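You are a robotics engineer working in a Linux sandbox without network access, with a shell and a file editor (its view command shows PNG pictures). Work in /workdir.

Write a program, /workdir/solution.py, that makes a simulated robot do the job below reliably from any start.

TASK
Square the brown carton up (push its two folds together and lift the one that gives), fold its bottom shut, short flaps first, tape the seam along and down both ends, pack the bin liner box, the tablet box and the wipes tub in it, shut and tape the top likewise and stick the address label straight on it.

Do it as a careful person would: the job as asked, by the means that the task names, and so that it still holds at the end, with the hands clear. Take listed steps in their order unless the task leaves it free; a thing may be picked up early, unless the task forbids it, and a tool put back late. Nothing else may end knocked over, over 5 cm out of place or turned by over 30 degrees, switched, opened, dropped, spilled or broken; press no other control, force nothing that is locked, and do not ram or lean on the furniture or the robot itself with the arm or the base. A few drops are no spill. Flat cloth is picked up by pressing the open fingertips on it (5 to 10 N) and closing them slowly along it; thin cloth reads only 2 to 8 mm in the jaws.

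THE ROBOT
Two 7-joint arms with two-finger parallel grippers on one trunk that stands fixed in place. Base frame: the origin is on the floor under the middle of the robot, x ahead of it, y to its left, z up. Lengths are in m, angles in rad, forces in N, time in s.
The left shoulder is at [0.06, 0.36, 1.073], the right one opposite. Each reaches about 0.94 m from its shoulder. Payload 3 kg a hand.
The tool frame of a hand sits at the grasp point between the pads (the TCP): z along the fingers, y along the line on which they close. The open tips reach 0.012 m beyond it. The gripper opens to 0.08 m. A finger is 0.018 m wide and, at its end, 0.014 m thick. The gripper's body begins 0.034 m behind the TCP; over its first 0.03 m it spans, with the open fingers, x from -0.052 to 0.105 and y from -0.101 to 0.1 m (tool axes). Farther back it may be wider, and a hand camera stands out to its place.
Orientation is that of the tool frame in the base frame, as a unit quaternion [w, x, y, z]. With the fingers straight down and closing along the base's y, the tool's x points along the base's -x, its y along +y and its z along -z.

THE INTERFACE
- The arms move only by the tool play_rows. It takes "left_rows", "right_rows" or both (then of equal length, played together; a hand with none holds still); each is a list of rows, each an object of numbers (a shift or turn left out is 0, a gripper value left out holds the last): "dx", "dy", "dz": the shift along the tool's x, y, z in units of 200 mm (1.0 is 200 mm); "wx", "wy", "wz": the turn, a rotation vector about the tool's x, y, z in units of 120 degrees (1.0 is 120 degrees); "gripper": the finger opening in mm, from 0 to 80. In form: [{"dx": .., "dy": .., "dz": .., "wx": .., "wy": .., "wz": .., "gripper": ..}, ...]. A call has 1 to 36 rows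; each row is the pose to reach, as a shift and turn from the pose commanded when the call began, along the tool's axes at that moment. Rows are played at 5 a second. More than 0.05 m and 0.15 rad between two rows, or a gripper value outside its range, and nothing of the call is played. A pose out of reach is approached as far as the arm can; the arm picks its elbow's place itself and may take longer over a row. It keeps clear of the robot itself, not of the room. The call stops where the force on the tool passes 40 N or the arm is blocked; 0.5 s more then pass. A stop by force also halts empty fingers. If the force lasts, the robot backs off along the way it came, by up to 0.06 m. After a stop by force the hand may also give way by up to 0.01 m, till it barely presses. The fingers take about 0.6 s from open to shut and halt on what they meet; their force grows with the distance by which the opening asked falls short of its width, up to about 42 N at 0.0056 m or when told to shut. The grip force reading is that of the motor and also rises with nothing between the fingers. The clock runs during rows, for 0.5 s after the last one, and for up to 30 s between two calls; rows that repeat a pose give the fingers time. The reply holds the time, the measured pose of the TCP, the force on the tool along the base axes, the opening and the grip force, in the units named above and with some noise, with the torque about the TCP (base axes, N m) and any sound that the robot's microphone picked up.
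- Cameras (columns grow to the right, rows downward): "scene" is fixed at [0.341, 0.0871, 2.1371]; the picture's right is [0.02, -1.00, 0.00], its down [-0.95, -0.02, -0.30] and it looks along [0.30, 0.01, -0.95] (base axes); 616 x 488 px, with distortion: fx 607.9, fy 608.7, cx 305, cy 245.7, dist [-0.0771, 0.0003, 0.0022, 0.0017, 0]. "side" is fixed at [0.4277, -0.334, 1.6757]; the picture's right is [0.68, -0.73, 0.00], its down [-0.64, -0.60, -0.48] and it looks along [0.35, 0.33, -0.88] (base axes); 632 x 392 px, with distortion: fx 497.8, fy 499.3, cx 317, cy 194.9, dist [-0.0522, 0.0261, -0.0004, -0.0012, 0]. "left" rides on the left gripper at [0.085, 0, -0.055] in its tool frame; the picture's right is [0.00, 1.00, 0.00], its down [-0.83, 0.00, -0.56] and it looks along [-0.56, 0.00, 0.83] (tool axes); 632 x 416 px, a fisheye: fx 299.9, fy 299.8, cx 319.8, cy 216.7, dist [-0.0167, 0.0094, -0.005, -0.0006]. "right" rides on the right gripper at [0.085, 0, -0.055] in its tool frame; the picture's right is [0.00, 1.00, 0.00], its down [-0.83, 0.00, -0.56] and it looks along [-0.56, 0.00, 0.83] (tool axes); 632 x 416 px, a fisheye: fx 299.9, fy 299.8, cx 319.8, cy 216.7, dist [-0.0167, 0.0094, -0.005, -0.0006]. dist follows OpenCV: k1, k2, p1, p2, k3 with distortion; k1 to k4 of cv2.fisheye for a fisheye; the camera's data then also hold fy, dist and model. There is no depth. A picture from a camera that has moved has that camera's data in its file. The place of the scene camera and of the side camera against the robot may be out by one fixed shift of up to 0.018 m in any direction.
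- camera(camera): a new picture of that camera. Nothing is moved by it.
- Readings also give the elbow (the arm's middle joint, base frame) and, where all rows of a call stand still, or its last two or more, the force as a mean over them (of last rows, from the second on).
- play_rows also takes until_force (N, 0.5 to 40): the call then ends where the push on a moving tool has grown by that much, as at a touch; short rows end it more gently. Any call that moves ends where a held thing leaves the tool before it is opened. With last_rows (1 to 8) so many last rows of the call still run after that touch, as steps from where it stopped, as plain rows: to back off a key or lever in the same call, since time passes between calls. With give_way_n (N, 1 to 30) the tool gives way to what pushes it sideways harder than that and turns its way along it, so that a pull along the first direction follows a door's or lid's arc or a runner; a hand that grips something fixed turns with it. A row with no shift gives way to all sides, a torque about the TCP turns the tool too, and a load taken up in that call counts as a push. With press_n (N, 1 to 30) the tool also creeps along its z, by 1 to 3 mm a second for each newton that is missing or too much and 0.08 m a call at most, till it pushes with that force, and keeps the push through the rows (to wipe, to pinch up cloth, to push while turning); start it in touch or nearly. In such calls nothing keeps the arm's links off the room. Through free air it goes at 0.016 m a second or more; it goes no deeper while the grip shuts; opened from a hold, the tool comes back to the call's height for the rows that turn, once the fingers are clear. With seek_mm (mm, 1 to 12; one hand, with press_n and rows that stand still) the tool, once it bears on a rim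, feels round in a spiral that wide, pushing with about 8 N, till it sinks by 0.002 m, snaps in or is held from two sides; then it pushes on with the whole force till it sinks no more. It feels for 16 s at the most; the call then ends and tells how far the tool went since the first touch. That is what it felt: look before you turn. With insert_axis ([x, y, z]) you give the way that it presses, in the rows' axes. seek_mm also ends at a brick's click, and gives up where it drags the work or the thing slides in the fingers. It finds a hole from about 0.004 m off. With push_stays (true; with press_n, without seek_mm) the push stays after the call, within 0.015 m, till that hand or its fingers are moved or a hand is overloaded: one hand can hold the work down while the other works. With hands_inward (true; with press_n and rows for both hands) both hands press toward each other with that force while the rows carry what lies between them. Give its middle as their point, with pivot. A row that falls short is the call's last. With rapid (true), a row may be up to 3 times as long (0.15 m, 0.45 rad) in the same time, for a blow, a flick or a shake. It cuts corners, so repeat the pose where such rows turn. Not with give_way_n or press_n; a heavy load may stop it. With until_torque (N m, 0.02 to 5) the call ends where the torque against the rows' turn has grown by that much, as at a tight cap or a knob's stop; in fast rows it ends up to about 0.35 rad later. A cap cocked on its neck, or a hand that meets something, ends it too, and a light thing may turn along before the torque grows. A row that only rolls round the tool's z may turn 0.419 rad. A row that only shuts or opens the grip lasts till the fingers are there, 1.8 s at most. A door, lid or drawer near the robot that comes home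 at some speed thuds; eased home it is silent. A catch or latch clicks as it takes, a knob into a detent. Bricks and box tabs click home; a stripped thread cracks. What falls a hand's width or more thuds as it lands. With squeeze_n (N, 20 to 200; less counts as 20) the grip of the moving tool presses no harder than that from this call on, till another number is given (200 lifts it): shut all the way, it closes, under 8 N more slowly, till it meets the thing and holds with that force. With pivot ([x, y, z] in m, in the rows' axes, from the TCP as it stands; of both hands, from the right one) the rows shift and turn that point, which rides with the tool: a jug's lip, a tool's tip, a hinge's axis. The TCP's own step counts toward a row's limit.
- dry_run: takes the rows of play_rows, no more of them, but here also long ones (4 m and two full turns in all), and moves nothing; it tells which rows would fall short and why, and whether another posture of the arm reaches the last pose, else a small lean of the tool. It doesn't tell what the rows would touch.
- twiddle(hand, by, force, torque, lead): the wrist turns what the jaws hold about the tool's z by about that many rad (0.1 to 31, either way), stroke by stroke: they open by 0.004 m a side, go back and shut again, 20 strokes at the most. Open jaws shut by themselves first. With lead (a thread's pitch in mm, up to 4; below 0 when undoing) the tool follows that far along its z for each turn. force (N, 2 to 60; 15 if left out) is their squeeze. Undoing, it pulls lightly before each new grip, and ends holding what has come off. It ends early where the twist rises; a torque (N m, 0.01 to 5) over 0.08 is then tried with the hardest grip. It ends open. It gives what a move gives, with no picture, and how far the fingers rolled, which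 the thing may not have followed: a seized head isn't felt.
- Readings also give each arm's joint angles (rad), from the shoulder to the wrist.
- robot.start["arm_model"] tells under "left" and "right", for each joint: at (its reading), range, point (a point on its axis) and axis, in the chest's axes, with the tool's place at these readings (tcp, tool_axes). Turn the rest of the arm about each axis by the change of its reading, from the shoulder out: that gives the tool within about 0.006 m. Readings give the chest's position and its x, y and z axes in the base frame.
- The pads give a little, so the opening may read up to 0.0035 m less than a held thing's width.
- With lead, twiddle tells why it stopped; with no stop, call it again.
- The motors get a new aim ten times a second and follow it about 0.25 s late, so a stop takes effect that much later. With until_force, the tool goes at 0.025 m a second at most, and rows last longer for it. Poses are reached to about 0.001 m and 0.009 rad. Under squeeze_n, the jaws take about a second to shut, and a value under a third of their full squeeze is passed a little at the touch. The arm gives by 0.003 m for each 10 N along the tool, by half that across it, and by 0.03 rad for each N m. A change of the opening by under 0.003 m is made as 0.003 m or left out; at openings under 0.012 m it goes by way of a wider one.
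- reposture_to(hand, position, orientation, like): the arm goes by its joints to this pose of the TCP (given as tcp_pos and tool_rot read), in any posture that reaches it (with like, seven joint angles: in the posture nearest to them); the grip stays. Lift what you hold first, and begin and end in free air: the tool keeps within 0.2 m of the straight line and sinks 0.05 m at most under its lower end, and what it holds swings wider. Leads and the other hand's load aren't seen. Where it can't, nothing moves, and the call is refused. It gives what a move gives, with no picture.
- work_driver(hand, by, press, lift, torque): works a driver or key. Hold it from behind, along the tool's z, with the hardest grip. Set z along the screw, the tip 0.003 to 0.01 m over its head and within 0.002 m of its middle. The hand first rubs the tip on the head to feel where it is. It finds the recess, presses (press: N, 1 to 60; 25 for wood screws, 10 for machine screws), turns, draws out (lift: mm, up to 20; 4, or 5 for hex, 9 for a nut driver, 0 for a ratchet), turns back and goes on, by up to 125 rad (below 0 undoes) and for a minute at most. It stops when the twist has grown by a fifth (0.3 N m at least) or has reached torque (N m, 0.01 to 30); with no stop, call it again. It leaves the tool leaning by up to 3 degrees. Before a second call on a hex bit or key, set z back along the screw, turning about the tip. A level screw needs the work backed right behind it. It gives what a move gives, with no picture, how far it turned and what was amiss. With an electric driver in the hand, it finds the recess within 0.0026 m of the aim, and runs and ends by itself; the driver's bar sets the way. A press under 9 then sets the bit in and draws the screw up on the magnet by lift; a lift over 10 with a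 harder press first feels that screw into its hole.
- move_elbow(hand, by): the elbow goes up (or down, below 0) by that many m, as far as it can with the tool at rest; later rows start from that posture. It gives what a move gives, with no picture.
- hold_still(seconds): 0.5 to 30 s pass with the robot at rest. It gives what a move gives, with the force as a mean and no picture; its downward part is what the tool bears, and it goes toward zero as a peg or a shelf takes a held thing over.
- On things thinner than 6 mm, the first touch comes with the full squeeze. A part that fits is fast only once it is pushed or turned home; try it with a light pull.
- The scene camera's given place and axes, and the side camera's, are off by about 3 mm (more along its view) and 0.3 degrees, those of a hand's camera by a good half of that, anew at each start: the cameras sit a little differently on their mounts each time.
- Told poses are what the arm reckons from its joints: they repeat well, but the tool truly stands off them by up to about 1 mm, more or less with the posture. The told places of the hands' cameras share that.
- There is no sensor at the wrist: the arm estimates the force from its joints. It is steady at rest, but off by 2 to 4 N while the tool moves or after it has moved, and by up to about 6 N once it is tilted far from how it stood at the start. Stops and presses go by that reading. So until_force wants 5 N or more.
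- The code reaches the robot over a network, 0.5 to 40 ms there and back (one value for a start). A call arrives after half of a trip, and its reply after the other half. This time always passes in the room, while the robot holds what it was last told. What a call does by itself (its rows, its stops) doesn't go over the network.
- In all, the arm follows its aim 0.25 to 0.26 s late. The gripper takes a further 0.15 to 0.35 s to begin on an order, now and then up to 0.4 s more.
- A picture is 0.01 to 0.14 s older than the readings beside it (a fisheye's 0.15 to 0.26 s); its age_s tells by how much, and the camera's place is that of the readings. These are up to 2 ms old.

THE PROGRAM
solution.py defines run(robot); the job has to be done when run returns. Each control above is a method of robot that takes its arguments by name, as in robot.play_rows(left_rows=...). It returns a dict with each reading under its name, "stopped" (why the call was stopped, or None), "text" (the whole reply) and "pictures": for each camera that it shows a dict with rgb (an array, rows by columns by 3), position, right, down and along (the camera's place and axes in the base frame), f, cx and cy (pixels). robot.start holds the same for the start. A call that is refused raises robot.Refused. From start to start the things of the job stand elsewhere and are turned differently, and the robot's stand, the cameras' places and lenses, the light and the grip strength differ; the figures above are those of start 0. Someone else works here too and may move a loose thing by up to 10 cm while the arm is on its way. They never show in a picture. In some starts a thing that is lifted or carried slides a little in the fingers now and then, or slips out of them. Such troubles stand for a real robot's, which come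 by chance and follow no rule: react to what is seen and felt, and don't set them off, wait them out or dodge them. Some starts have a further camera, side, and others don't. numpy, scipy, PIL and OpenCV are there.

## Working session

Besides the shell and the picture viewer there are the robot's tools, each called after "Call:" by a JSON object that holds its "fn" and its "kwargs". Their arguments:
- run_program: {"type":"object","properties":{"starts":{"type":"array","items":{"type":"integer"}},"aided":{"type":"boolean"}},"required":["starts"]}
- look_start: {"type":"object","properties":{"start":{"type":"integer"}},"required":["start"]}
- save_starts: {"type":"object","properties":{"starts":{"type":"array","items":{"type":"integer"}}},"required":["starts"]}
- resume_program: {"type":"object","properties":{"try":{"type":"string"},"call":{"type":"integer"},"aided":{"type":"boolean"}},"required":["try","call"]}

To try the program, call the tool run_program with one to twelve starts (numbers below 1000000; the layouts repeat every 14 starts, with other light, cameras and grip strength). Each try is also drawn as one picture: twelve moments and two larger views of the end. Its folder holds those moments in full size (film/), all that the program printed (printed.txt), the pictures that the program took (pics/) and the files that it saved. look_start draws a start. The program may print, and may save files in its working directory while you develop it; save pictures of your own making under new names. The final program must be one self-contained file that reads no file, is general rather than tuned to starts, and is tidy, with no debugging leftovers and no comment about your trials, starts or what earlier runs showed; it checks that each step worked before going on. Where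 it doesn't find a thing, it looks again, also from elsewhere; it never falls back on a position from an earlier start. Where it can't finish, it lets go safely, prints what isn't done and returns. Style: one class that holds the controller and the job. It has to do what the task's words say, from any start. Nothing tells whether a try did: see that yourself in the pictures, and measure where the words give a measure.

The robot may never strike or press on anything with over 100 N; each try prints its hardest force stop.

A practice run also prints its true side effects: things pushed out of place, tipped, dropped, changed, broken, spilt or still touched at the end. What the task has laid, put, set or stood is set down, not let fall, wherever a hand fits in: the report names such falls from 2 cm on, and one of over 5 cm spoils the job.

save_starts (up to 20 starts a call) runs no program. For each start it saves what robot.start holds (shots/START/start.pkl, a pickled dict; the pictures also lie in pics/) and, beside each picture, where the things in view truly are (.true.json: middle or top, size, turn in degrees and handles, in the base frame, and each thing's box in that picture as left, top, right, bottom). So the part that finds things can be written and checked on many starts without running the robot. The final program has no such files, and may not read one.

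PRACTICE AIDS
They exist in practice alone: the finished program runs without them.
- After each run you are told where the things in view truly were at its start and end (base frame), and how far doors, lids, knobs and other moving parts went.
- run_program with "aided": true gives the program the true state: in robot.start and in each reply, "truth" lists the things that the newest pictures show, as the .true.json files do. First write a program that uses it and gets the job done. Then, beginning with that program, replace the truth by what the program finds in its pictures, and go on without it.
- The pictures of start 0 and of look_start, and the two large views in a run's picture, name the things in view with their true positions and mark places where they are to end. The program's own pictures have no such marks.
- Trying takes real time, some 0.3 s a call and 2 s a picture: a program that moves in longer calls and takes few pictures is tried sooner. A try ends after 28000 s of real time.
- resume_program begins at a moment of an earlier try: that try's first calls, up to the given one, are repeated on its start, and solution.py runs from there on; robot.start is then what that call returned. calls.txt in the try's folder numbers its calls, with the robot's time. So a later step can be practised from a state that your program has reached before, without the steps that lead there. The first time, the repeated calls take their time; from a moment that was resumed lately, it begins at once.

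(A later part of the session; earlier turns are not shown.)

```bash
cd /workdir/dev; cat p/a_head.py
```

```text
"""Square, tape, pack, shut and label a carton with two arms and their hand cameras.

Lengths are in metres and angles in degrees. A pose is a pair (position, axes) in the base frame.
A place on the table is an array (x, y, yaw, ...).
"""
import itertools

import cv2
import numpy as np
from scipy.spatial.transform import Rotation

LEFT, RIGHT = "left", "right"
SIDE = {LEFT: 1, RIGHT: -1}
X, Y, UP = np.eye(3)
DOWN = np.diag([-1.0, 1.0, -1.0])
TABLE = 0.75
BENCH_X = 0.66

# The carton, measured between its creases.
LENGTH, WIDTH, WALL, FLAP, CARD = 0.22, 0.15, 0.101, 0.076, 0.0035
HALF_LENGTH, HALF_WIDTH, HALF_TUBE = LENGTH / 2 + CARD, WIDTH / 2 + CARD, WALL / 2 + FLAP

# Colours as (hue, tolerance of the hue, least saturation).
COLOURS = {"brown": (32, 12, 0.21), "red": (0, 14, 0.4),
           "green": (135, 30, 0.33), "blue": (215, 22, 0.36), "yellow": (52, 9, 0.42)}
LINER, TABLET, TUB, LABEL, GUN = "bin liner box", "tablet box", "wipes tub", "address label", "tape gun"
SIZES = {LINER: (0.105, 0.045, 0.045), TABLET: (0.075, 0.042, 0.05), TUB: (0.048, 0.048, 0.071),
         LABEL: (0.114, 0.076, 0.075)}
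# How each is packed: left, near, lean of the hand, tilt of the thing, the edge it lands on, depth of the floor.
PACKING = {LINER: (-0.012, 0.061, 24, 32, 0.0225, 0.095), TABLET: (-0.028, -0.012, 28, -5, -0.021, 0.099),
           TUB: (0.039, 0.0, 0, 0, 0.024, 0.099)}
# The tape gun in its own axes (ahead, left, up, from the handle's middle), and how the hand takes it.
ROLLER, GUN_HOLD = np.array([0.235, -0.034, 0.001]), np.array([0.058, 0.001, 0.0])
TONES = {LINER: "green", TABLET: "blue", TUB: "tub", LABEL: "label", GUN: "red"}


def unit(v):
    return np.asarray(v, float) / np.linalg.norm(v)


def sin(degrees):
    return np.sin(np.radians(degrees))


def cos(degrees):
    return np.cos(np.radians(degrees))


def heading(yaw):
    return np.array([cos(yaw), sin(yaw), 0.0])


def wrap(degrees, period=360):
    return (degrees + period / 2) % period - period / 2


def spot(place, z=TABLE):
    return np.array([place[0], place[1], z])


def turn(axis, degrees):
    return Rotation.from_rotvec(np.asarray(axis) * np.radians(degrees)).as_matrix()


def facing(z, x):
    """Axes with the given z and with x as near to the given one as it can be."""
    z = unit(z)
    x = unit(x - z * np.dot(x, z))
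    return np.column_stack([x, np.cross(z, x), z])


def shifted(pose, by):
    return pose[0] + by, pose[1]


def split(hand, axes):
    """Axes as a lean from straight down and a twist within the range of that hand's wrist."""
    _, _, z, w = Rotation.from_matrix(axes @ DOWN).as_quat()
    twist = SIDE[hand] * (110 - (110 - SIDE[hand] * np.degrees(2 * np.arctan2(z, w))) % 360)
    lean = Rotation.from_matrix(axes @ DOWN @ turn(UP, -twist)).as_rotvec(degrees=True)
    return np.array([lean[0], lean[1], twist])


def join(angles):
    return Rotation.from_rotvec([angles[0], angles[1], 0], degrees=True).as_matrix() @ turn(UP, angles[2]) @ DOWN


def block(centre, *edges):
    """The corners of the solid that these three edges span."""
    return centre + np.array(list(itertools.product((-0.5, 0.5), repeat=3))) @ np.array(edges)


def drum(foot, radius, height):
    ring = foot + radius * np.array([heading(a) for a in range(0, 360, 12)])
    return np.vstack([ring, ring + UP * height])


def thing_shape(name, place):
    """The convex solids that show the colour of a thing."""
    ahead, left = heading(place[2]), heading(place[2] + 90)
    if name == GUN:
        return [block(spot(place, 0.779) + ahead * 0.005, ahead * 0.13, left * 0.022, UP * 0.03),
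                drum(spot(place, 0.808) + ahead * 0.126 + left * 0.025, 0.035, 0.001)]
    length, width, height = SIZES[name]
    if name == TUB:
        return [np.vstack([drum(spot(place), 0.022, 0), drum(spot(place, TABLE + height - 0.01), width / 2, 0.01)])]
    if name == LABEL:
        return [block(spot(place, TABLE + height), ahead * length, left * width, UP * 0.0004)]
    return [block(spot(place, TABLE + height / 2), ahead * length, left * width, UP * height)]


def handle_shape(hold, pose):
    """The gun's handle in a hand; hold is where the hand is along and above it, its pitch, and two sideways errors."""
    axes = pose[1] @ DOWN @ turn(Y, -hold[2]) @ turn(UP, hold[4])
    middle = pose[0] + axes @ (0.0105 - hold[0], hold[3], -hold[1])
    sizes = ((0.124, 0.022, 0.021), (0.124, 0.016, 0.029), (0.13, 0.016, 0.021))
    return [np.vstack([block(middle, *(axes * size).T) for size in sizes])]


def tube_shape(place):
    """The lying carton; place holds its middle, the way to the fold that gives and how far it is opened."""
    across, axis = heading(place[2]), heading(place[2] + 90)
    rise, face = across * cos(place[3]) + UP * sin(place[3]), across * sin(place[3]) - UP * cos(place[3])
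    middle = spot(place, TABLE + CARD) + UP * WIDTH / 2 * sin(place[3])
    solids = []
    for side in (1, -1):
        for way, span, out, offset, reach in ((across, LENGTH, UP, rise * WIDTH, HALF_TUBE),
                                              (rise, WIDTH, face, across * LENGTH, HALF_TUBE - 0.004)):
            centre = middle + side * (offset + out * CARD) / 2
            solids += [block(centre, way * span, axis * WALL, out * CARD),
                       block(centre, way * (span - 0.006), axis * 2 * reach, out * CARD)]
    return solids


def carton_shape(place, top):
    """The standing carton; place holds its middle, yaw and shear and how far four flaps are folded in."""
    ahead, left = heading(place[2]), heading(place[2] + 90 + place[3])
    solids = [block(spot(place, (TABLE + top) / 2), ahead * 2 * HALF_LENGTH, left * 2 * HALF_WIDTH, UP * (top - TABLE))]
    flaps = [(left, WIDTH, ahead * 0.214, 0), (-left, WIDTH, ahead * 0.214, 0),
             (ahead, LENGTH, left * 0.144, 0.004), (-ahead, LENGTH, left * 0.144, 0.004)]
    for (out, span, crease, sunk), angle in zip(flaps, place[4:]):
        leaf, face = UP * cos(angle) - out * sin(angle), UP * sin(angle) + out * cos(angle)
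        hinge = spot(place, top - sunk) + out * (span + CARD) / 2
        solids.append(block(hinge + leaf * FLAP / 2, crease, leaf * FLAP, face * CARD))
    return solids


def rays(picture, pixels):
    """Directions in the base frame that these pixels of a fisheye picture look along."""
    offset = (np.asarray(pixels, float) - (picture["cx"], picture["cy"])) / (picture["f"], picture["fy"])
    radius = angle = np.hypot(*offset.T) + 1e-9
    for _ in range(5):
        angle = radius / np.polyval([*picture["dist"][::-1], 1], angle ** 2)
    local = np.column_stack([offset * (np.sin(angle) / radius)[:, None], np.cos(angle)])
    return local @ picture["axes"]


def pixels_of(picture, points):
    local = (points - picture["position"]) @ picture["axes"].T
    radius = np.hypot(*local[:, :2].T) + 1e-9
    angle = np.arctan2(radius, local[:, 2])
    scale = angle * np.polyval([*picture["dist"][::-1], 1], angle ** 2) / radius
    return local[:, :2] * scale[:, None] * (picture["f"], picture["fy"]) + (picture["cx"], picture["cy"])


def ground(picture, pixels, z):
    """Where these pixels meet the level plane at height z."""
    direction = rays(picture, pixels)
    return picture["position"] + direction * ((z - picture["position"][2]) / np.minimum(direction[:, 2:], -1e-6))


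def develop(picture):
    """Add white-balanced colours to a picture, and the part that the hand itself doesn't hide."""
    rgb = cv2.GaussianBlur(picture["rgb"].astype(np.float32), (0, 0), 0.7) + 1
    level = rgb.mean(2, keepdims=True)
    grey = (level[..., 0] > 0.7 * np.percentile(level, 60)) & (np.abs(rgb / level - 1).max(2) < 0.15)
    rows, columns = np.indices(grey.shape)
    below, aside = rows - picture["cy"], np.abs(columns - picture["cx"])
    free = (np.hypot(below, aside) < 300) & (below < 170) & ((below < 62) | (aside < 88)) & (rows > 1)
    hsv = cv2.cvtColor(rgb / np.median(rgb[grey], 0), cv2.COLOR_RGB2HSV)
    axes = np.array([picture["right"], picture["down"], picture["along"]])
    return {**picture, "axes": axes, "hsv": hsv, "free": free}


def remounted(picture, mount):
    """The picture with its camera turned and shifted on its mount."""
    return {**picture, "position": picture["position"] + mount[3:] @ picture["axes"],
            "axes": Rotation.from_rotvec(mount[:3], degrees=True).as_matrix() @ picture["axes"]}


def filled(mask, least=30):
    """The convex hulls of the larger patches of a mask."""
    result = np.zeros(mask.shape, np.uint8)
    for contour in cv2.findContours(mask.astype(np.uint8), cv2.RETR_EXTERNAL, cv2.CHAIN_APPROX_SIMPLE)[0]:
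        if cv2.contourArea(contour) > least:
            cv2.fillConvexPoly(result, cv2.convexHull(contour), 1)
    return result > 0


def paint(picture, colour):
    """The mask of a colour. The label is what is pale on the dark feeder, the tub what is yellow and the lid beside it."""
    hue, saturation, value = cv2.split(picture["hsv"])
    pale = (saturation < 0.15) & (value > 0.5)
    if colour == "pale":
        return pale
    if colour == "label":
        rows, columns = np.nonzero(picture["free"] & (value < 0.45) & (saturation < 0.55))
        over = on_table(ground(picture, np.column_stack([columns, rows]), TABLE))
        dark = np.zeros(hue.shape, bool)
        dark[rows[over], columns[over]] = True
        return filled(dark, 1200) & pale & (value > 0.8)
    if colour == "tub":
        side = filled(paint(picture, "yellow"))
        distance = cv2.distanceTransform(np.uint8(~side), cv2.DIST_L2, 3)
        near, around = (pale & (distance < reach) for reach in (30, 90))
        if not near.any():
            return side
        tub = cv2.erode(np.uint8(side | (near & (value > 0.95 * np.percentile(value[near], 95)))), np.ones((3, 3)))
        rest = cv2.erode(np.uint8(~side & (~pale | (distance > 130) | (value < np.median(value[around])))), np.ones((7, 7)))
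        return filled(cv2.watershed(cv2.GaussianBlur(picture["rgb"], (0, 0), 0.7), np.int32(2 * tub + rest)) == 2)
    middle, tolerance, least = COLOURS[colour]
    least += 0.28 * np.maximum(0.9 - value, 0) * (colour == "brown")
    return (np.abs(wrap(hue - middle)) < tolerance) & (saturation > least) & (value > 0.16)


def sample(picture, points):
    """Hue, saturation and value where these points show."""
    pixels = np.float32(pixels_of(picture, np.array(points)))
    return cv2.remap(picture["hsv"], pixels[None], None, cv2.INTER_LINEAR)[0].T


def on_table(points):
    return (points[..., 0] > 0.52) & (points[..., 0] < 1.25) & (points[..., 1] > -0.75) & (points[..., 1] < 0.56)


def patches(picture, mask, z):
    """The middles of the largest patches of a mask that lie over the table, if they are at height z."""
    _, _, stats, middles = cv2.connectedComponentsWithStats((mask & picture["free"]).astype(np.uint8))
    order = [i for i in np.argsort(-stats[:, cv2.CC_STAT_AREA]) if i and stats[i, cv2.CC_STAT_AREA] > 60]
    points = ground(picture, middles[order].reshape(-1, 2), z)
    return points[on_table(points)][:2]


def miss(picture, directions, solids):
    """By how many pixels each direction misses the solids; below zero inside their outline."""
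    least = np.ones(len(directions))
    for corners in solids:
        seen = corners - picture["position"]
        local = seen @ facing(seen.mean(0), picture["axes"][0])
        ring = seen[cv2.convexHull((local[:, :2] / local[:, 2:]).astype(np.float32), returnPoints=False)[:, 0]]
        normals = np.cross(ring, np.roll(ring, 1, 0))
        normals /= np.linalg.norm(normals, axis=1, keepdims=True) + 1e-12
        least = np.minimum(least, (directions @ normals.T).max(1))
    return least * picture["f"]


def match(pictures, masks, shape, guesses, spread, reach=25):
    """Fit the outline of shape(place, picture) to the masks. Gives the best place and its score, up to 1."""
    views = []
    for picture, mask in zip(pictures, masks):
        contours = cv2.findContours(mask.astype(np.uint8), cv2.RETR_EXTERNAL, cv2.CHAIN_APPROX_NONE)[0]
        contours = [c for c in contours if len(c) > 24]
        solid = cv2.drawContours(np.zeros(mask.shape, np.uint8), contours, -1, 1, cv2.FILLED)
        edge = np.vstack([np.zeros((0, 2), int)] + [c[::2, 0] for c in contours])
        grid = np.argwhere(picture["free"][::3, ::3])[:, ::-1] * 3
        views.append((picture, rays(picture, edge[picture["free"][edge[:, 1], edge[:, 0]]]),
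                      rays(picture, grid), solid[grid[:, 1], grid[:, 0]]))

    def errors(place, margin, near):
        return np.concatenate([miss(p, edge, shape(place, p)) for p, edge in near]) + 0.5 + 0.3 * margin

    def refine(guess):
        near = [(p, edge[np.abs(miss(p, edge, shape(guess, p))) < 60]) for p, edge, _, _ in views]
        change, nudges = np.zeros(len(guess) + 1), np.eye(len(guess) + 1)
        for scale in np.geomspace(reach, 1.2, 16):
            error, *nudged = [errors(guess + c[:-1] * spread, c[-1], near) for c in (change, *(change + 0.01 * nudges))]
            slopes = (np.array(nudged) - error) / 0.01
            weighted = slopes * 0.1 / (1 + (error / scale) ** 2) ** 2
            change -= np.linalg.solve(weighted @ slopes.T + nudges, weighted @ error + change)
        return guess + change[:-1] * spread

    def score(place):
        gaps = np.concatenate([miss(p, grid, shape(place, p)) for p, _, grid, _ in views])
        shown = np.concatenate([view[3] for view in views])
        inner, outer = shown[(gaps < -1.5) & (gaps > -8)], shown[(gaps > 1.5) & (gaps < 8)]
        return inner.mean() - outer.mean() if min(len(inner), len(outer)) > 15 else 0.0

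    places = [refine(guess) for guess in np.array(guesses, float)]
    return max([(None, 0.0)] + [(place, score(place)) for place in places], key=lambda result: result[1])


def lattice(*limits):
    return np.array(list(itertools.product(*(np.linspace(a, b, int((b - a) / 0.012) + 2) for a, b in limits))))


BODY = np.vstack([lattice((-0.021, 0.021), (-0.101, 0.101), (-0.05, -0.034)),
                  lattice((-0.03, 0.03), (-0.101, 0.101), (-0.105, -0.055)),
                  lattice((-0.052, -0.028), (-0.016, 0.016), (-0.078, -0.045)),
                  lattice((0.07, 0.105), (-0.012, 0.012), (-0.08, -0.048)),
                  *(drum(-UP * z, 0.046, -0.02) for z in (0.11, 0.15, 0.19))])
FINGER = np.vstack([lattice((-0.009, 0.009), (0, 0.014), (-0.01, 0.012)),
                    lattice((-0.009, 0.009), (0, 0.026), (-0.034, -0.016))])


def hand_points(pose, opening):
    finger = FINGER + Y * opening / 2
    return pose[0] + np.vstack([BODY, finger, finger * (1, -1, 1)]) @ pose[1].T


def footprints(name, place):
    """Upright boxes (middle, yaw, half length, half width, height) that hold a thing."""
    if name == GUN:
        parts = [(0.005, 0, 0.066, 0.012, 0.045), (0.126, 0.025, 0.05, 0.05, 0.06), (0.2, -0.01, 0.05, 0.04, 0.06)]
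    elif name == LABEL:
        parts = [(0.015, 0, 0.073, 0.06, 0.078)]
    else:
        parts = [(0, 0, SIZES[name][0] / 2, SIZES[name][1] / 2, SIZES[name][2])]
    return [(spot(place) + heading(place[2]) * u + heading(place[2] + 90) * v, place[2], *rest) for u, v, *rest in parts]


def room(points, boxes):
    """The least distance of the points from the boxes; below zero if one is inside."""
    least = 1.0
    for middle, yaw, half_length, half_width, height in boxes:
        local = (points - middle) @ turn(UP, yaw)
        beyond = np.column_stack([np.abs(local[:, :2]), local[:, 2]]) - (half_length, half_width, height)
        least = min(least, (np.linalg.norm(np.maximum(beyond, 0), axis=1) + np.minimum(beyond.max(1), 0)).min())
    return least


def stretch(hand, pose):
    """How far the wrist is from the shoulder in this pose; the arm is straight at 0.72."""
    wrist = pose[0] - 0.21 * pose[1][:, 2] - (0.06, 0.36 * SIDE[hand], 1.073)
    local = wrist @ pose[1]
    return np.hypot(np.hypot(*local[:2]) - 0.088, local[2])


def leaning(out, degrees, camera=1):
    """Axes of a hand that leans towards out, with its camera on that side or, at -1, on the other."""
    return facing(-UP * cos(degrees) - out * sin(degrees), camera * (out * cos(degrees) - UP * sin(degrees)))


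def held_at(point, axes, part):
    """The pose that brings a part of the hand, given in the tool's axes, to a point."""
    return point - axes @ part, axes


def touching(point, normal, axes):
    """The pose that sets the foremost corners of the shut fingertips on a point of a face."""
    corners = np.array([(x, y, 0.012) for x in (-0.009, 0.009) for y in (-0.014, 0.014)])
    depth = corners @ axes.T @ normal
    return held_at(point, axes, corners[depth < depth.min() + 1e-4].mean(0))


def backstop_pose(fold, across, lean, height=None):
    """The open fingertips stand against the fold of the lying carton that doesn't give."""
    height = 0.002 + 0.018 * sin(lean) if height is None else height
    return held_at(fold + UP * height, leaning(-across, lean, -1), (0.009, 0, 0.012))


def hook_pose(fold, across, angle, inset=0.0):
    """One open finger hooks the fold that gives, with the carton opened by this angle."""
    ahead = np.cross(UP, across) * -np.sign(across[1])
    lean, radius = np.interp(angle, (6, 25), (18, 26)), WIDTH - inset
    along, back = ahead * sin(lean) - UP * cos(lean), -ahead * cos(lean) - UP * sin(lean)
    x, outward = back * cos(28) - across * sin(28), across * cos(28) + back * sin(28)
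    reach = LENGTH + radius * cos(angle) + CARD * sin(angle) * (angle < 90)
    height = radius * sin(angle) + np.interp(angle, (15, 40), (0.01, 0.007)) - 0.08 * sin(28) * sin(lean)
    return fold + across * reach + UP * height - x * 0.009 - outward * 0.04 - along * 0.012, facing(along, x)


def clasp_poses(middle, axis, half_span, pitch, lean):
    """The fingertips of both hands face each other along the axis, pitched about it."""
    return {hand: held_at(middle + axis * side * half_span, turn(axis, pitch) @ leaning(axis * side, lean), (-0.009, 0, 0.012))
            for hand, side in SIDE.items()}


def grasp_pose(name, place, grip):
    """A grip is (twist against the thing, lean, sideways tilt, shift along the thing, depth below its top)."""
    twist, lean, tilt, shift, depth = grip
    along = heading(place[2] + twist)
    return spot(place, TABLE + SIZES[name][2] - depth) + along * shift, turn(along, tilt) @ leaning(along, lean, -1)


def grip_width(name, grip):
    return SIZES[name][0 if grip[0] % 180 == 90 else 1]


def label_pose(tips, ahead, pitch):
    return held_at(tips, facing(ahead * cos(pitch) - UP * sin(pitch), np.cross(UP, ahead)), (0, 0, 0.012))


def tries(trouble, count=3):
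    """Count attempts; a loop over them that isn't left early ends in this trouble."""
    yield from range(count)
    raise RuntimeError(trouble)
```

```bash
cd /workdir/dev; cat p/b_ctl.py p/c_goods.py
```

```text
class CartonPacker:
    """The controller of both arms and the job that they do."""

    def __init__(self, robot):
        self.robot = robot
        self.state = dict(robot.start)
        self.aim = {hand: self.pose(hand) for hand in SIDE}
        self.mounts = {hand: np.zeros(6) for hand in SIDE}
        self.places = {}
        self.carton = np.array([0.68, -0.04, -90, 2])
        self.top = TABLE + 0.01
        self.bench = None
        self.hold = GUN_HOLD
        self.put_down = None

    # The arms

    def pose(self, hand):
        w, x, y, z = self.state[hand + "_tool_rot"]
        return np.array(self.state[hand + "_tcp_pos"]), Rotation.from_quat([x, y, z, w]).as_matrix()

    def force(self, hand):
        return np.array(self.state[hand + "_force"])

    def opening(self, hand):
        return self.state[hand + "_gripper_width"]

    def in_step(self, paths, step, swing):
        """Cut the hands' paths into rows such that the hands pass their n-th poses together."""
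        count = max(map(len, paths.values()))
        ways = {hand: np.array([np.r_[position, split(hand, axes)]
                                for position, axes in [self.aim[hand], *path] + path[-1:] * (count - len(path))])
                for hand, path in paths.items()}
        legs = np.diff(list(ways.values()), axis=1)
        needed = np.maximum(np.linalg.norm(legs[..., :3], axis=2) / step,
                            (np.linalg.norm(legs[..., 3:5], axis=2) + np.abs(legs[..., 5])) / swing)
        stages = np.concatenate([np.linspace(i, i + 1, int(n) + 2)[1:] for i, n in enumerate(needed.max(0))])
        rows = {hand: np.column_stack([np.interp(stages, range(count + 1), c) for c in way.T]) for hand, way in ways.items()}
        return {hand: [(row[:3], join(row[3:])) for row in rows[hand]] for hand in paths}

    def row(self, hand, pose, grip):
        position, axes = self.aim[hand]
        numbers = np.r_[axes.T @ (pose[0] - position) / 0.2,
                        Rotation.from_matrix(axes.T @ pose[1]).as_rotvec(degrees=True) / 120]
        row = dict(zip(("dx", "dy", "dz", "wx", "wy", "wz"), numbers.tolist()))
        return row if grip is None else {**row, "gripper": float(np.clip(grip * 1000, 0, 80))}

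    def play(self, paths, grips=None, step=0.045, swing=8.0, **options):
        """Lead the hands through their lists of poses. Tells whether a touch that was asked for ended it."""
        poses = self.in_step(paths, step, swing)
        for first in range(0, max(map(len, poses.values())), 36):
            part = {hand: poses[hand][first:first + 36] for hand in poses}
            rows = {hand + "_rows": [self.row(hand, pose, (grips or {}).get(hand)) for pose in part[hand]] for hand in part}
            self.state.update(self.robot.play_rows(**rows, **options))
            stopped = self.state["stopped"]
            strayed = stopped or "press_n" in options or "out of reach" in self.state["text"]
            self.aim.update({hand: self.pose(hand) if strayed else part[hand][-1] for hand in part})
            if stopped and "until_force" in options:
                return True
            if stopped:
                raise RuntimeError(f"the arm was stopped: {stopped}")
        return False

    def play_both(self, moments, **options):
        return self.play({hand: [moment[hand] for moment in moments] for hand in moments[0]}, **options)

    def nudge(self, hand, by, **options):
        return self.play({hand: [shifted(self.aim[hand], by)]}, **options)

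    def jaws(self, hand, opening, **options):
        self.play({hand: [self.aim[hand]]}, {hand: opening}, **options)
        return self.opening(hand)

    def release(self, hand, opening):
        self.put_down = None
        self.jaws(hand, opening, squeeze_n=200)

    def wait(self, seconds):
        self.state.update(self.robot.hold_still(seconds=seconds))

    def settle(self, paths, grips=None, **options):
        """Go through poses in free air, come to rest, and reckon further moves from where the hands then are."""
        count = max(map(len, paths.values())) + 2
        self.play({hand: path + path[-1:] * (count - len(path)) for hand, path in paths.items()}, grips, **options)
        self.aim.update({hand: self.pose(hand) for hand in paths})
        if any(np.linalg.norm(self.aim[hand][0] - path[-1][0]) > 0.015 for hand, path in paths.items()):
            raise RuntimeError("a pose is out of reach")

    def travel(self, goals, grips=None, over=None):
        """Go up, across and down; by default high enough to pass the carton."""
        over = over or max(self.top + FLAP + 0.06, 0.93)
        lifted = lambda pose: (spot(pose[0], max(pose[0][2], over)), pose[1])
        self.settle({hand: [lifted(self.aim[hand]), lifted(goal), goal] for hand, goal in goals.items()}, grips)

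    # Looking

    def picture(self, hand):
        picture = develop(self.robot.camera(camera=hand)["pictures"][hand])
        return {**remounted(picture, self.mounts[hand]), "hand": hand}

    def pictures_from(self, goals):
        self.travel(goals, {hand: 0.08 for hand in goals})
        return [self.picture(hand) for hand in goals]

    def front_views(self, z):
        return {hand: (spot(self.carton, z) + Y * side * 0.14 - X * 0.12, DOWN) for hand, side in SIDE.items()}

    def side_views(self, z, ahead=0.0):
        return {hand: (spot(self.carton, z) + Y * side * 0.17 + X * ahead, leaning(Y * side, 15)) for hand, side in SIDE.items()}

    def match_carton(self, pictures, shape, guesses, spread):
        """Fit the carton where it is thought to be, else wherever its colour shows."""
        masks = [paint(picture, "brown") for picture in pictures]
        best = match(pictures, masks, shape, guesses, np.array(spread, float))
        middles = [point for p, m in zip(pictures, masks) for point in patches(p, m, (TABLE + self.top) / 2)[:1]]
        if best[1] > 0.8 or not middles:
            return best
        others = [np.r_[np.mean(middles, 0)[:2], guesses[0][2] + yaw, guesses[0][3:]] for yaw in (0, 25, -25, 55, -55, 90)]
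        return max(best, match(pictures, masks, shape, others, np.array(spread, float)), key=lambda result: result[1])

    def find_carton(self, shape, guesses, spread, front=False):
        for rise, ahead in ((0.16, 0), (0.18, 0.04), (0.23, -0.05)):
            z = max(self.top, 0.84) + rise
            pictures = self.pictures_from(self.front_views(z)) if front else []
            pictures += self.pictures_from(self.side_views(z, ahead))
            place, score = self.match_carton(pictures, shape, guesses, spread)
            if score > 0.72:
                self.carton = place
                return pictures
        raise RuntimeError("the carton isn't found as it should be")

    def find_tube(self, *angles):
        """Find the lying carton, opened by about one of these angles."""
        guesses = [np.r_[self.carton[:3], angle] for angle in angles]
        pictures = self.find_carton(lambda place, _: tube_shape(place), guesses, (0.05, 0.05, 20, 0.3 if angles == (2,) else 15))
        self.top = TABLE + 2 * CARD + WIDTH * sin(self.carton[3])
        return pictures

    def find_standing(self, long_flaps, short_flaps, front=False):
        """Find the standing carton, with each flap folded in by about one of these angles."""
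        guesses = [np.r_[self.carton[:4], angles] for angles in itertools.product(long_flaps, long_flaps, short_flaps, short_flaps)]
        doubts = [0.1 if flaps == (90,) else 8 for flaps in (long_flaps, long_flaps, short_flaps, short_flaps)]
        return self.find_carton(lambda place, _: carton_shape(place, self.top), guesses, (0.05, 0.05, 20, 3, *doubts), front)

    def spot_thing(self, name, picture):
        """Look for a loose thing in one picture and note its place. Tells whether it is there."""
        mask = paint(picture, TONES[name])
        guesses = [self.places[name]] if name in self.places else []
        if name == GUN:
            guesses += [np.r_[(point - heading(yaw) * ahead)[:2], yaw] for point in patches(picture, mask, 0.8)
                        for yaw in (0, 45, -45) for ahead in (0, 0.126)]
        elif name == TUB:
            guesses += [np.r_[point[:2], 0] for point in patches(picture, paint(picture, "yellow"), 0.79)]
        else:
            z = TABLE + SIZES[name][2] * (1 if name == LABEL else 0.6)
            guesses += [np.r_[point[:2], yaw] for point in patches(picture, mask, z) for yaw in (0, 45, -45, 90)]
        place, score = match([picture], [mask], lambda place, _: thing_shape(name, place), guesses, np.array([0.03, 0.03, 30]))
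        if score > 0.65:
            self.places[name] = np.r_[place[:2], wrap(place[2], 360 if name == GUN else 180)]
        return score > 0.65

    def survey(self, hand, names):
        """Find loose things on that hand's side of the table, from one place after another."""
        for x, y, z in ((0.6, 0.32, 1.1), (0.7, 0.42, 1.05), (0.66, 0.18, 1.07), (0.54, 0.3, 1.0)):
            if names:
                picture, = self.pictures_from({hand: (np.array([x, y * SIDE[hand], z]), leaning(-X, 8))})
                names = [name for name in names if not self.spot_thing(name, picture)]
        if names:
            raise RuntimeError("not found: " + ", ".join(names))

    def calibrate(self, pictures):
        """Learn how the cameras sit on their mounts from several views of the flat carton."""
        def shape(numbers, picture):
            true = remounted(picture, numbers[4:10] if picture["hand"] == LEFT else numbers[10:])
            return [picture["position"] + (corners - true["position"]) @ true["axes"].T @ picture["axes"]
                    for corners in tube_shape(numbers)]

        numbers, score = match(pictures, [paint(picture, "brown") for picture in pictures], shape,
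                               [np.r_[self.carton, np.zeros(12)]],
                               np.array([0.01, 0.01, 3, 0.3] + ([0.2] * 3 + [0.002] * 3) * 2), reach=6)
        if score > 0.85:
            self.carton = numbers[:4]
            self.mounts = {LEFT: numbers[4:10], RIGHT: numbers[10:]}
        return score > 0.85

    def slot_shade(self, pictures, yaw):
        """How bright the carton is where the slots between its flaps are if the fold towards yaw gives."""
        line = spot(self.carton, TABLE + 0.01) + np.outer(np.r_[-0.115:-0.06:8j, 0.06:0.115:8j], heading(yaw + 90))
        shades = []
        for picture in pictures:
            values = [sample(picture, line - heading(yaw) * offset)[2].mean() for offset in np.arange(0.028, 0.043, 0.001)]
            shades.append(min(values) / max(*values, 1e-3))
        return np.mean(shades)

    def find_everything(self):
        for _ in range(3):
            pictures = self.find_tube(2)
            pictures += self.pictures_from(self.front_views(1.09))
            pictures += self.pictures_from(self.side_views(0.9))
            if self.calibrate(pictures):
                break
        self.carton[2] = wrap(min(self.carton[2], self.carton[2] + 180, key=lambda yaw: self.slot_shade(pictures[:4], yaw)))
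        self.survey(LEFT, [LINER, TABLET, TUB, LABEL])
        self.survey(RIGHT, [GUN])

    # The goods

    def obstacles(self, but):
        boxes = [box for name, place in self.places.items() if name != but for box in footprints(name, place)]
        if self.top < TABLE + 0.05:
            return boxes + [(spot(self.carton), self.carton[2], (LENGTH + WIDTH) / 2, HALF_TUBE, 0.012)]
        return boxes + [(spot(self.carton), self.carton[2], HALF_LENGTH, 0.135, self.top + FLAP - TABLE)]

    def merit(self, name, place, grip):
        """How well the left hand can take a thing at that place with that grip; below zero if it can't."""
        pose = grasp_pose(name, place, grip)
        wrist = pose[0] - 0.21 * pose[1][:, 2]
        roll = split(LEFT, pose[1])[2] - np.degrees(np.arctan2(wrist[1] - 0.36, wrist[0] - 0.06))
        reach = max(stretch(LEFT, shifted(pose, UP * rise)) for rise in (0, 0.2))
        if not -210 < roll < 110 or reach > 0.717:
            return -1.0
        width = grip_width(name, grip)
        points = hand_points(pose, min(width + 0.024, 0.08))
        space = min(room(points, self.obstacles(name)), points[:, 2].min() - TABLE, 0.015) - 0.004
        doubt = 30 * max(reach - 0.685, 0) + abs(grip[2]) / 8 + grip[1] / 100 + 30 * abs(grip[3]) + 8 * (width > 0.07)
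        return space / (1 + doubt)

    def packing_grips(self, name):
        return [(twist, PACKING[name][2], 0, 0, 0.007) for twist in range(0, 360, 30 if name == TUB else 180)]

    def moving_grips(self, name):
        twists = range(0, 360, {TUB: 30, TABLET: 90, LINER: 180}[name])
        shifts = (0, -0.02, 0.02) if name == LINER else (0,)
        return list(itertools.product(twists, (0, 15, 30, 40, 50), (0, -12, 12), shifts, (0.005, -0.002)))

    def best_grip(self, name, place, grips):
        merit, grip = max((self.merit(name, place, grip), grip) for grip in grips)
        return grip if merit > 0 else None

    def pick(self, name, grips):
        """Take a thing with the best of these grips and lift it. Gives that grip, or None if none is free."""
        for _ in tries(f"the {name} can't be picked up", 5):
            place = self.places[name]
            grip = self.best_grip(name, place, grips)
            if grip is None:
                return None
            pose, width = grasp_pose(name, place, grip), grip_width(name, grip)
            picture, = self.pictures_from({LEFT: shifted(pose, UP * 0.07)})
            if not self.spot_thing(name, picture):
                self.survey(LEFT, [name])
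                continue
            if name == TUB:
                self.places[name][2] = place[2]
            self.places[name][2] = place[2] + wrap(self.places[name][2] - place[2], 180)
            if np.linalg.norm((self.places[name] - place) * (1, 1, 0.001)) > 0.012:
                continue
            pose = grasp_pose(name, self.places[name], grip)
            self.play({LEFT: [shifted(pose, UP * 0.045)] * 4}, {LEFT: width + 0.024})
            blocked = self.play({LEFT: [pose]}, step=0.01, until_force=9)
            if not blocked and abs(self.jaws(LEFT, 0, squeeze_n=25) - width) < 0.006:
                self.put_down = lambda: self.set_down(name, self.places[name], grip)
                self.nudge(LEFT, UP * 0.03, step=0.01)
                self.nudge(LEFT, UP * 0.1, step=0.03)
                return grip
            self.jaws(LEFT, width + 0.024)
            self.nudge(LEFT, UP * 0.08, step=0.02)

    def free_place(self, name, grip):
        """The roomiest place clear of the bench from which the thing can be packed."""
        boxes, best = self.obstacles(name), (0.0, self.places[name])
        enough = min(0.002, 0.8 * self.merit(name, self.places[name], grip))
        for place in itertools.product(np.arange(0.6, 0.81, 0.03), np.arange(self.bench + 0.32, 0.45, 0.03), range(0, 360, 30)):
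            outline = lattice(*((-size / 2, size / 2) for size in SIZES[name][:2]), (0, 0)) @ turn(UP, -place[2])
            space = min(room(outline + spot(place), boxes), 0.06) - 0.015
            worth = space / (1 + np.linalg.norm((place - self.places[name])[:2]) + abs(wrap(place[2] - self.places[name][2])) / 500)
            if worth > best[0] and self.merit(name, place, grip) > enough:
                if max(self.merit(name, place, other) for other in self.packing_grips(name)) > 0.006:
                    best = (worth, np.array(place))
        return best[1]

    def set_down(self, name, place, grip):
        pose = grasp_pose(name, place, grip)
        self.travel({LEFT: shifted(pose, UP * 0.04)})
        self.play({LEFT: [shifted(pose, -UP * 0.003)]}, step=0.003, until_force=6)
        self.release(LEFT, grip_width(name, grip) + 0.024)
        self.nudge(LEFT, UP * 0.08, step=0.02)
        self.places[name] = place

    def move_aside(self, name):
        grip = self.pick(name, self.moving_grips(name))
        if grip is None:
            raise RuntimeError(f"there is no room to take the {name}")
        self.set_down(name, self.free_place(name, grip), grip)

    def packing_pose(self, name, share, rise):
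        """The pose with the thing this high over its place, and this share of the way from the carton's middle."""
        left, near, lean, tilt, edge, floor = PACKING[name]
        tilted = turn(self.left, tilt * share)
        position = self.on(left, near * share - edge, rise - floor) + tilted @ (self.near * edge + UP * (SIZES[name][2] - 0.007))
        return position, tilted @ leaning(self.left, lean, -1)

    def is_packed(self, name):
        """Look into the carton for a thing, lying below the rim."""
        picture, = self.pictures_from({LEFT: self.packing_pose(TABLET, 0, 0.23)})
        mask = np.uint8(paint(picture, "pale" if name == TUB else TONES[name]) & picture["free"])
        rows, columns = np.nonzero(cv2.erode(mask, np.ones((15, 15) if name == TUB else (3, 3))))
        seen = (ground(picture, np.column_stack([columns, rows]), self.top) - spot(self.carton)) @ turn(UP, self.carton[2])
        return np.sum((np.abs(seen[:, 0]) < LENGTH / 2) & (np.abs(seen[:, 1]) < WIDTH / 2)) > 150

    def pack(self, name):
        for _ in tries(f"the {name} can't be taken as the carton needs it"):
            grip = self.pick(name, self.packing_grips(name))
            if grip is not None:
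                break
            self.move_aside(name)
        above, final = self.packing_pose(name, 0, 0.2), self.packing_pose(name, 1, 0)
        self.travel({LEFT: shifted(above, self.left * 0.25)})
        self.settle({LEFT: [above]})
        way = [(0, 0.06), *((share, 0.06 - 0.052 * share) for share in np.linspace(0, 1, 9)[1:])]
        if not self.play({LEFT: [self.packing_pose(name, *stage) for stage in way]}, step=0.01, until_force=10):
            self.play({LEFT: [final]}, step=0.003, until_force=6)
        if self.aim[LEFT][0][2] > final[0][2] + 0.025:
            raise RuntimeError(f"the {name} doesn't go into the carton")
        self.release(LEFT, grip_width(name, grip) + 0.012)
        way = [(1, 0.025), *((share, 0.09 - 0.065 * share) for share in np.linspace(1, 0, 7)[1:]), (0, 0.21)]
        self.play({LEFT: [self.packing_pose(name, *stage) for stage in way]}, step=0.03)

    def pack_goods(self):
        self.find_standing((-42,), (0,))
        self.travel({RIGHT: (np.array([0.6, -0.42, 1.05]), DOWN)})
        for name in (LINER, TABLET, TUB):
            for _ in tries(f"the {name} isn't in the carton"):
                if name not in self.places or self.is_packed(name):
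                    break
                self.nudge(LEFT, self.left * 0.25)
                self.pack(name)
            self.places.pop(name, None)
        self.nudge(LEFT, self.left * 0.25)
```

```bash
cd /workdir/dev; cat p/d_square.py p/z_run.py
```

```text
    # Squaring and turning the carton

    def clear_bench(self):
        """Choose where to work, clear of the tape gun, and move the goods that are in the way there."""
        across = -Y * np.sign(sin(-self.carton[2]))
        middle = spot((BENCH_X, 0))
        fold = middle - across * (LENGTH + WIDTH) / 2
        poses = [backstop_pose(fold - across * 0.008, across, 2), backstop_pose(fold + across * 0.065, across, 58, 0.0238),
                 hook_pose(fold + across * 0.008, across, 2), hook_pose(fold + across * 0.08, across, 20),
                 *clasp_poses(middle + UP * 0.052, Y, HALF_WIDTH + 0.025, -35, 46).values()]
        swept = np.vstack([hand_points(pose, 0.08) for pose in poses]
                          + [middle + lattice((-HALF_TUBE, HALF_TUBE), (-0.185, 0.185), (0, 0))])

        def lack(name, y):
            return max(0.012 - room(swept + Y * y, footprints(name, self.places[name])), 0)

        def cost(y):
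            return 1000 * lack(GUN, y) + sum(lack(name, y) > 0 for name in PACKING) + 25 * abs(y + 0.06)

        self.bench = min(np.arange(-0.11, 0.001, 0.005), key=cost)
        for name in (TUB, TABLET, LINER):
            if lack(name, self.bench) > 0:
                self.move_aside(name)

    def drag_to_bench(self):
        """Slide the flat carton under the fingertips of one hand till it lies straight at the bench."""
        for attempt in tries("the flat carton can't be slid into place", 6):
            self.find_tube(2)
            offset, twist = spot((BENCH_X - 0.005, self.bench)) - spot(self.carton), wrap(90 - self.carton[2], 180)
            if np.linalg.norm(offset) < 0.006 + 0.001 * attempt and abs(twist) < 2 + 0.5 * attempt:
                return
            twist += np.clip(twist, -2, 2) * (np.linalg.norm(offset) < 0.02)
            hand, other = (LEFT, RIGHT) if self.carton[1] + offset[1] / 2 > -0.02 else (RIGHT, LEFT)
            axes = turn(UP, -twist) @ DOWN
            lever = turn(UP, -twist) @ (-0.03, 0.05 * SIDE[hand], 0)
            start = spot(self.carton, TABLE + 0.034) + lever
            self.travel({hand: (start, axes), other: shifted(self.aim[other], Y * SIDE[other] * 0.12)})
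            self.nudge(hand, -UP * 0.02, step=0.003, until_force=6)
            start = spot(start, self.aim[hand][0][2])
            way = [(start + offset * t + turn(UP, twist * t) @ lever - lever, turn(UP, twist * t) @ axes) for t in (0.35, 0.7, 1.07)]
            self.play({hand: way}, step=0.012, swing=4, press_n=5)
            self.nudge(hand, UP * 0.06)

    def lift_fold(self, back, hook, fold, across, start):
        """Push the two folds together, raise the one that gives and carry the carton a little way with it."""
        def both(stop_at, hook_at, angle):
            climb = np.interp(angle, (24, 60), (0, 0.004)) * (UP + across * cos(angle) / sin(angle))
            return {back: backstop_pose(fold + across * stop_at + climb, across, np.interp(angle, (24, 72), (2, 46))),
                    hook: hook_pose(fold + across * hook_at, across, angle)}

        self.travel({hand: shifted(pose, UP * 0.02) for hand, pose in both(-0.008, 0.008, start).items()}, {back: 0.04, hook: 0.08})
        self.play_both([both(-0.008, 0.008, start)], step=0.01)
        rest, closed, wanted = self.force(hook) - self.force(back), 0.0, np.interp(start, (6, 18, 30), (28, 6, 1))
        for _ in tries("the folds can't be pushed together", 8):
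            self.play_both([both(closed, -closed, start)] * 2)
            push = (self.force(hook) - self.force(back) - rest) @ across / 2
            if push > wanted:
                break
            closed += np.clip((wanted + 3 - push) * 0.0005, 0.001, 0.008)

        def stroke(angle, shift):
            inward = closed + 0.0005 * (min(np.interp(angle, (6, 18, 30), (push, 9, 2)), push) - push)
            return both(shift + inward, shift - inward, angle)

        carry = (spot((0, self.bench)) - spot((0, fold[1]))) @ across - 0.105
        self.play_both([stroke(angle, carry * np.interp(angle, (34, 64), (0, 1))) for angle in np.r_[3, 4.5, 6:74:2] if angle > start])
        self.play_both([stroke(angle, carry) for angle in range(70, 22, -4)] + [both(carry - 0.006, carry + 0.002, 20)])
        return fold + across * carry

    def push_over(self, back, hook, fold, across, start):
        """Bend the walls well past square and hold them there, so that they spring back to square."""
        def both(angle):
            reach = min(((height - CARD) * cos(angle) - CARD) / sin(angle) + behind for height, behind in ((0.0085, 0.0095), (0.0238, 0)))
            return {back: backstop_pose(fold + across * (0.001 + reach), across, 58, 0.0238),
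                    hook: hook_pose(fold, across, angle, np.interp(angle, (20, 60, 86, 100, 120), (0, 0.001, 0.009, 0.008, 0.001)))}

        self.settle({back: [backstop_pose(fold - across * 0.015, across, 2), backstop_pose(fold - across * 0.012, across, 58, 0.0238)]},
                    step=0.01, swing=7)
        self.play_both([both(start)], step=0.008)
        self.play_both([both(angle) for angle in np.arange(start, 87, 3)])
        self.play({back: [shifted(self.aim[back], UP * up - across * out) for up, out in ((0.005, 0.02), (0.16, 0.04))]}, step=0.035)
        self.play({hook: [both(angle)[hook] for angle in np.linspace(90, 134, 12)]})
        self.wait(25)
        self.play({hook: [hook_pose(fold, across, angle) for angle in np.linspace(130, 100, 10)]
                   + [hook_pose(fold + across * 0.01 * i, across, 100, -0.003 * i) for i in range(1, 8)]})

    def square(self):
        for _ in tries("the carton doesn't stay square", 4):
            self.find_tube(90, 2, 20, 45, 70)
            if abs(self.carton[3] - 90) < 8:
                return
            if self.carton[3] < 6:
                self.drag_to_bench()
            across, angle = heading(self.carton[2]), self.carton[3]
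            back, hook = (LEFT, RIGHT) if across[1] < 0 else (RIGHT, LEFT)
            fold = spot(self.carton) - across * (LENGTH + WIDTH * cos(angle)) / 2
            if angle < 30:
                fold, angle = self.lift_fold(back, hook, fold, across, angle), 20
            else:
                self.travel({back: backstop_pose(fold - across * 0.015, across, 2),
                             hook: hook_pose(fold + across * 0.012, across, angle)}, {back: 0.04, hook: 0.08})
            self.push_over(back, hook, fold, across, min(angle, 84))
            self.carton[:2], self.top = (fold + across * LENGTH / 2)[:2], TABLE + WIDTH + 2 * CARD

    def roll(self, yaw, half_span, lean, half, grip, way, goal):
        """Take the carton between both hands and roll it a quarter turn onto the goal.

        It rolls away from the robot if way is 1, towards it if way is -1, and only slides if way is 0.
        The hands face each other along yaw. half holds half the carton's depth and height before the roll,
        grip where the hands take it: ahead of its middle and above the table.
        """
        def clasp(share, gap, rise=0.0, pitch=None):
            axis, angle = heading(yaw + (90 - yaw) * share), way * 90 * share
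            height = TABLE + rise * abs(way) + half @ (abs(sin(angle)), cos(angle))
            middle = spot(self.carton[:2] + (goal - self.carton[:2]) * share, height)
            middle += turn(axis, angle) @ (np.cross(axis, UP) * grip[0] + UP * (grip[1] - half[1]))
            return clasp_poses(middle, axis, half_span + gap, 10 + angle - 45 * way if pitch is None else pitch, lean)

        half, goal = np.array(half), np.array(goal)
        if self.aim[LEFT][0][2] > self.top + 0.1:
            self.travel(clasp(0, 0.025), {LEFT: 0.05, RIGHT: 0.05}, over=self.top + 0.12)
        else:
            self.settle({hand: [clasp(0, 0.025, pitch=pitch)[hand] for pitch in range(-35, 56, 15)] for hand in SIDE}, step=0.025)
        rest = self.force(LEFT) - self.force(RIGHT)
        self.play_both([clasp(0, -0.005)], step=0.008)
        if (self.force(LEFT) - self.force(RIGHT) - rest) @ heading(yaw) / 2 < 4:
            raise RuntimeError("the carton isn't between the hands")
        self.play_both([clasp(0, -0.005, 0.01)] + [clasp(share, -0.005, 0.02) for share in np.linspace(0, 1, 17)])
        self.play_both([clasp(1, -0.005, 0.001)], step=0.006)
        self.play_both([clasp(1, 0.025)], step=0.008)
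        self.carton[:2] = goal

    def slide_to_bench(self):
        """Bring the shut carton back to the bench if it has wandered off."""
        goal = (BENCH_X, self.bench)
        for _ in tries("the carton can't be slid into place"):
            self.find_standing((52, 90), (90,))
            if np.linalg.norm(self.carton[:2] - goal) < 0.022 and abs(self.carton[2]) < 6:
                return
            self.roll(self.carton[2] + 90, HALF_WIDTH, 46, (0, 0), (0, self.top - TABLE - 0.04), 0, goal)
            self.carton[2] = 0

    def swing_to_bench(self):
        """Carry the open carton by a long flap till it stands at the bench with its seam pointing ahead."""
        def pinch(place, rise):
            return spot(place, self.top + 0.066 + rise) - heading(place[2] + 90) * (WIDTH + CARD) / 2, turn(UP, place[2]) @ DOWN

        goal = np.array([BENCH_X, self.bench, 0])
        for _ in tries("the carton can't be set straight", 4):
            self.find_standing((0,), (0,))
            start = np.r_[self.carton[:2], wrap(self.carton[2] + 45, 180) - 45]
            if np.linalg.norm((start - goal)[:2]) < 0.012 and abs(start[2]) < 4:
                self.carton[2] = start[2]
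                return
            self.travel({RIGHT: pinch(start, 0.05), LEFT: shifted(self.aim[LEFT], Y * 0.15)}, {RIGHT: 0.04})
            self.play({RIGHT: [pinch(start, 0)]}, step=0.02)
            if self.jaws(RIGHT, 0) > 0.0005:
                self.play({RIGHT: [pinch(start + (goal - start) * share, 0.02) for share in np.linspace(0, 1, 16)]}, step=0.01)
                self.play({RIGHT: [pinch(goal, 0)]}, step=0.005)
                self.carton[:3] = goal
            self.jaws(RIGHT, 0.03)

    def stand_bottom_up(self):
        self.find_tube(90)
        way = -np.sign(sin(self.carton[2]))
        self.roll(wrap(self.carton[2] - 90, 180) + 90, HALF_LENGTH, 42, (HALF_TUBE, HALF_WIDTH), (0, 0.11), way, (BENCH_X - 0.012, self.bench))
        self.carton, self.top = np.r_[self.carton[:2], -90, 0], TABLE + WALL + FLAP - 0.0005

    def stand_upright(self):
        self.find_standing((90,), (90,))
        half, goal = (self.top - TABLE + CARD / 2) / 2, (BENCH_X, self.bench)
        self.roll(self.carton[2] + 90, HALF_WIDTH, 46, (HALF_LENGTH, half), (0, 0.125), -1, goal)
        self.roll(90, HALF_WIDTH, 46, (half, HALF_LENGTH), (-0.021, HALF_LENGTH), -1, goal)
        self.carton, self.top = np.r_[goal, 0, -self.carton[3]], TABLE + WALL + 0.0015

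    # The job

    def steps(self):
        return [("finding the things", self.find_everything),
                ("making room", self.clear_bench),
                ("squaring the carton", self.square),
                ("standing it bottom up", self.stand_bottom_up),
                ("setting it straight", self.swing_to_bench),
                ("opening the long bottom flaps", self.spread_long_flaps),
                ("folding the short bottom flaps", self.fold_short_flaps),
                ("folding the long bottom flaps", self.fold_long_flaps),
                ("taping the bottom", lambda: self.tape(0.044)),
                ("turning the carton upright", self.stand_upright),
                ("setting it straight again", self.swing_to_bench),
                ("opening the long top flaps", self.spread_long_flaps),
                ("packing the goods", self.pack_goods),
                ("folding the short top flaps", self.fold_short_flaps),
                ("folding the long top flaps", self.fold_long_flaps),
                ("taping the top", lambda: self.tape(0.05)),
                ("sticking the label on", self.stick_label),
                ("pressing the label down straight", self.press_label)]

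    def let_go(self):
        """Put down what is still held, open the hands and draw them back."""
        self.aim = {hand: self.pose(hand) for hand in SIDE}
        holder = RIGHT if self.put_down == self.put_gun_back else LEFT
        moves = [self.put_down] if self.put_down and self.opening(holder) > 0.01 else []
        for hand in SIDE:
            moves.append(lambda hand=hand: self.release(hand, self.opening(hand) + 0.016))
        moves.append(lambda: self.play({hand: [shifted(pose, -pose[1][:, 2] * 0.05)] for hand, pose in self.aim.items()}, step=0.01))
        moves.append(lambda: self.play({hand: [(spot(position, max(position[2], 1.08)), axes)] for hand, (position, axes) in self.aim.items()}))
        for move in moves:
            self.attempt(move)

    def attempt(self, action):
        """Gives what went wrong, or None."""
        try:
            action()
        except (RuntimeError, self.robot.Refused) as trouble:
            return trouble
        return None

    def work(self):
        steps = self.steps()
        for index, (_, step) in enumerate(steps):
            for _ in range(3):
                trouble = self.attempt(step)
                if trouble is None:
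                    break
                self.let_go()
            else:
                print(f"Given up because {trouble}. Not done: " + "; ".join(name for name, _ in steps[index:]))
                return
        print("The carton is packed, taped and labelled.")


def run(robot):
    CartonPacker(robot).work()
```

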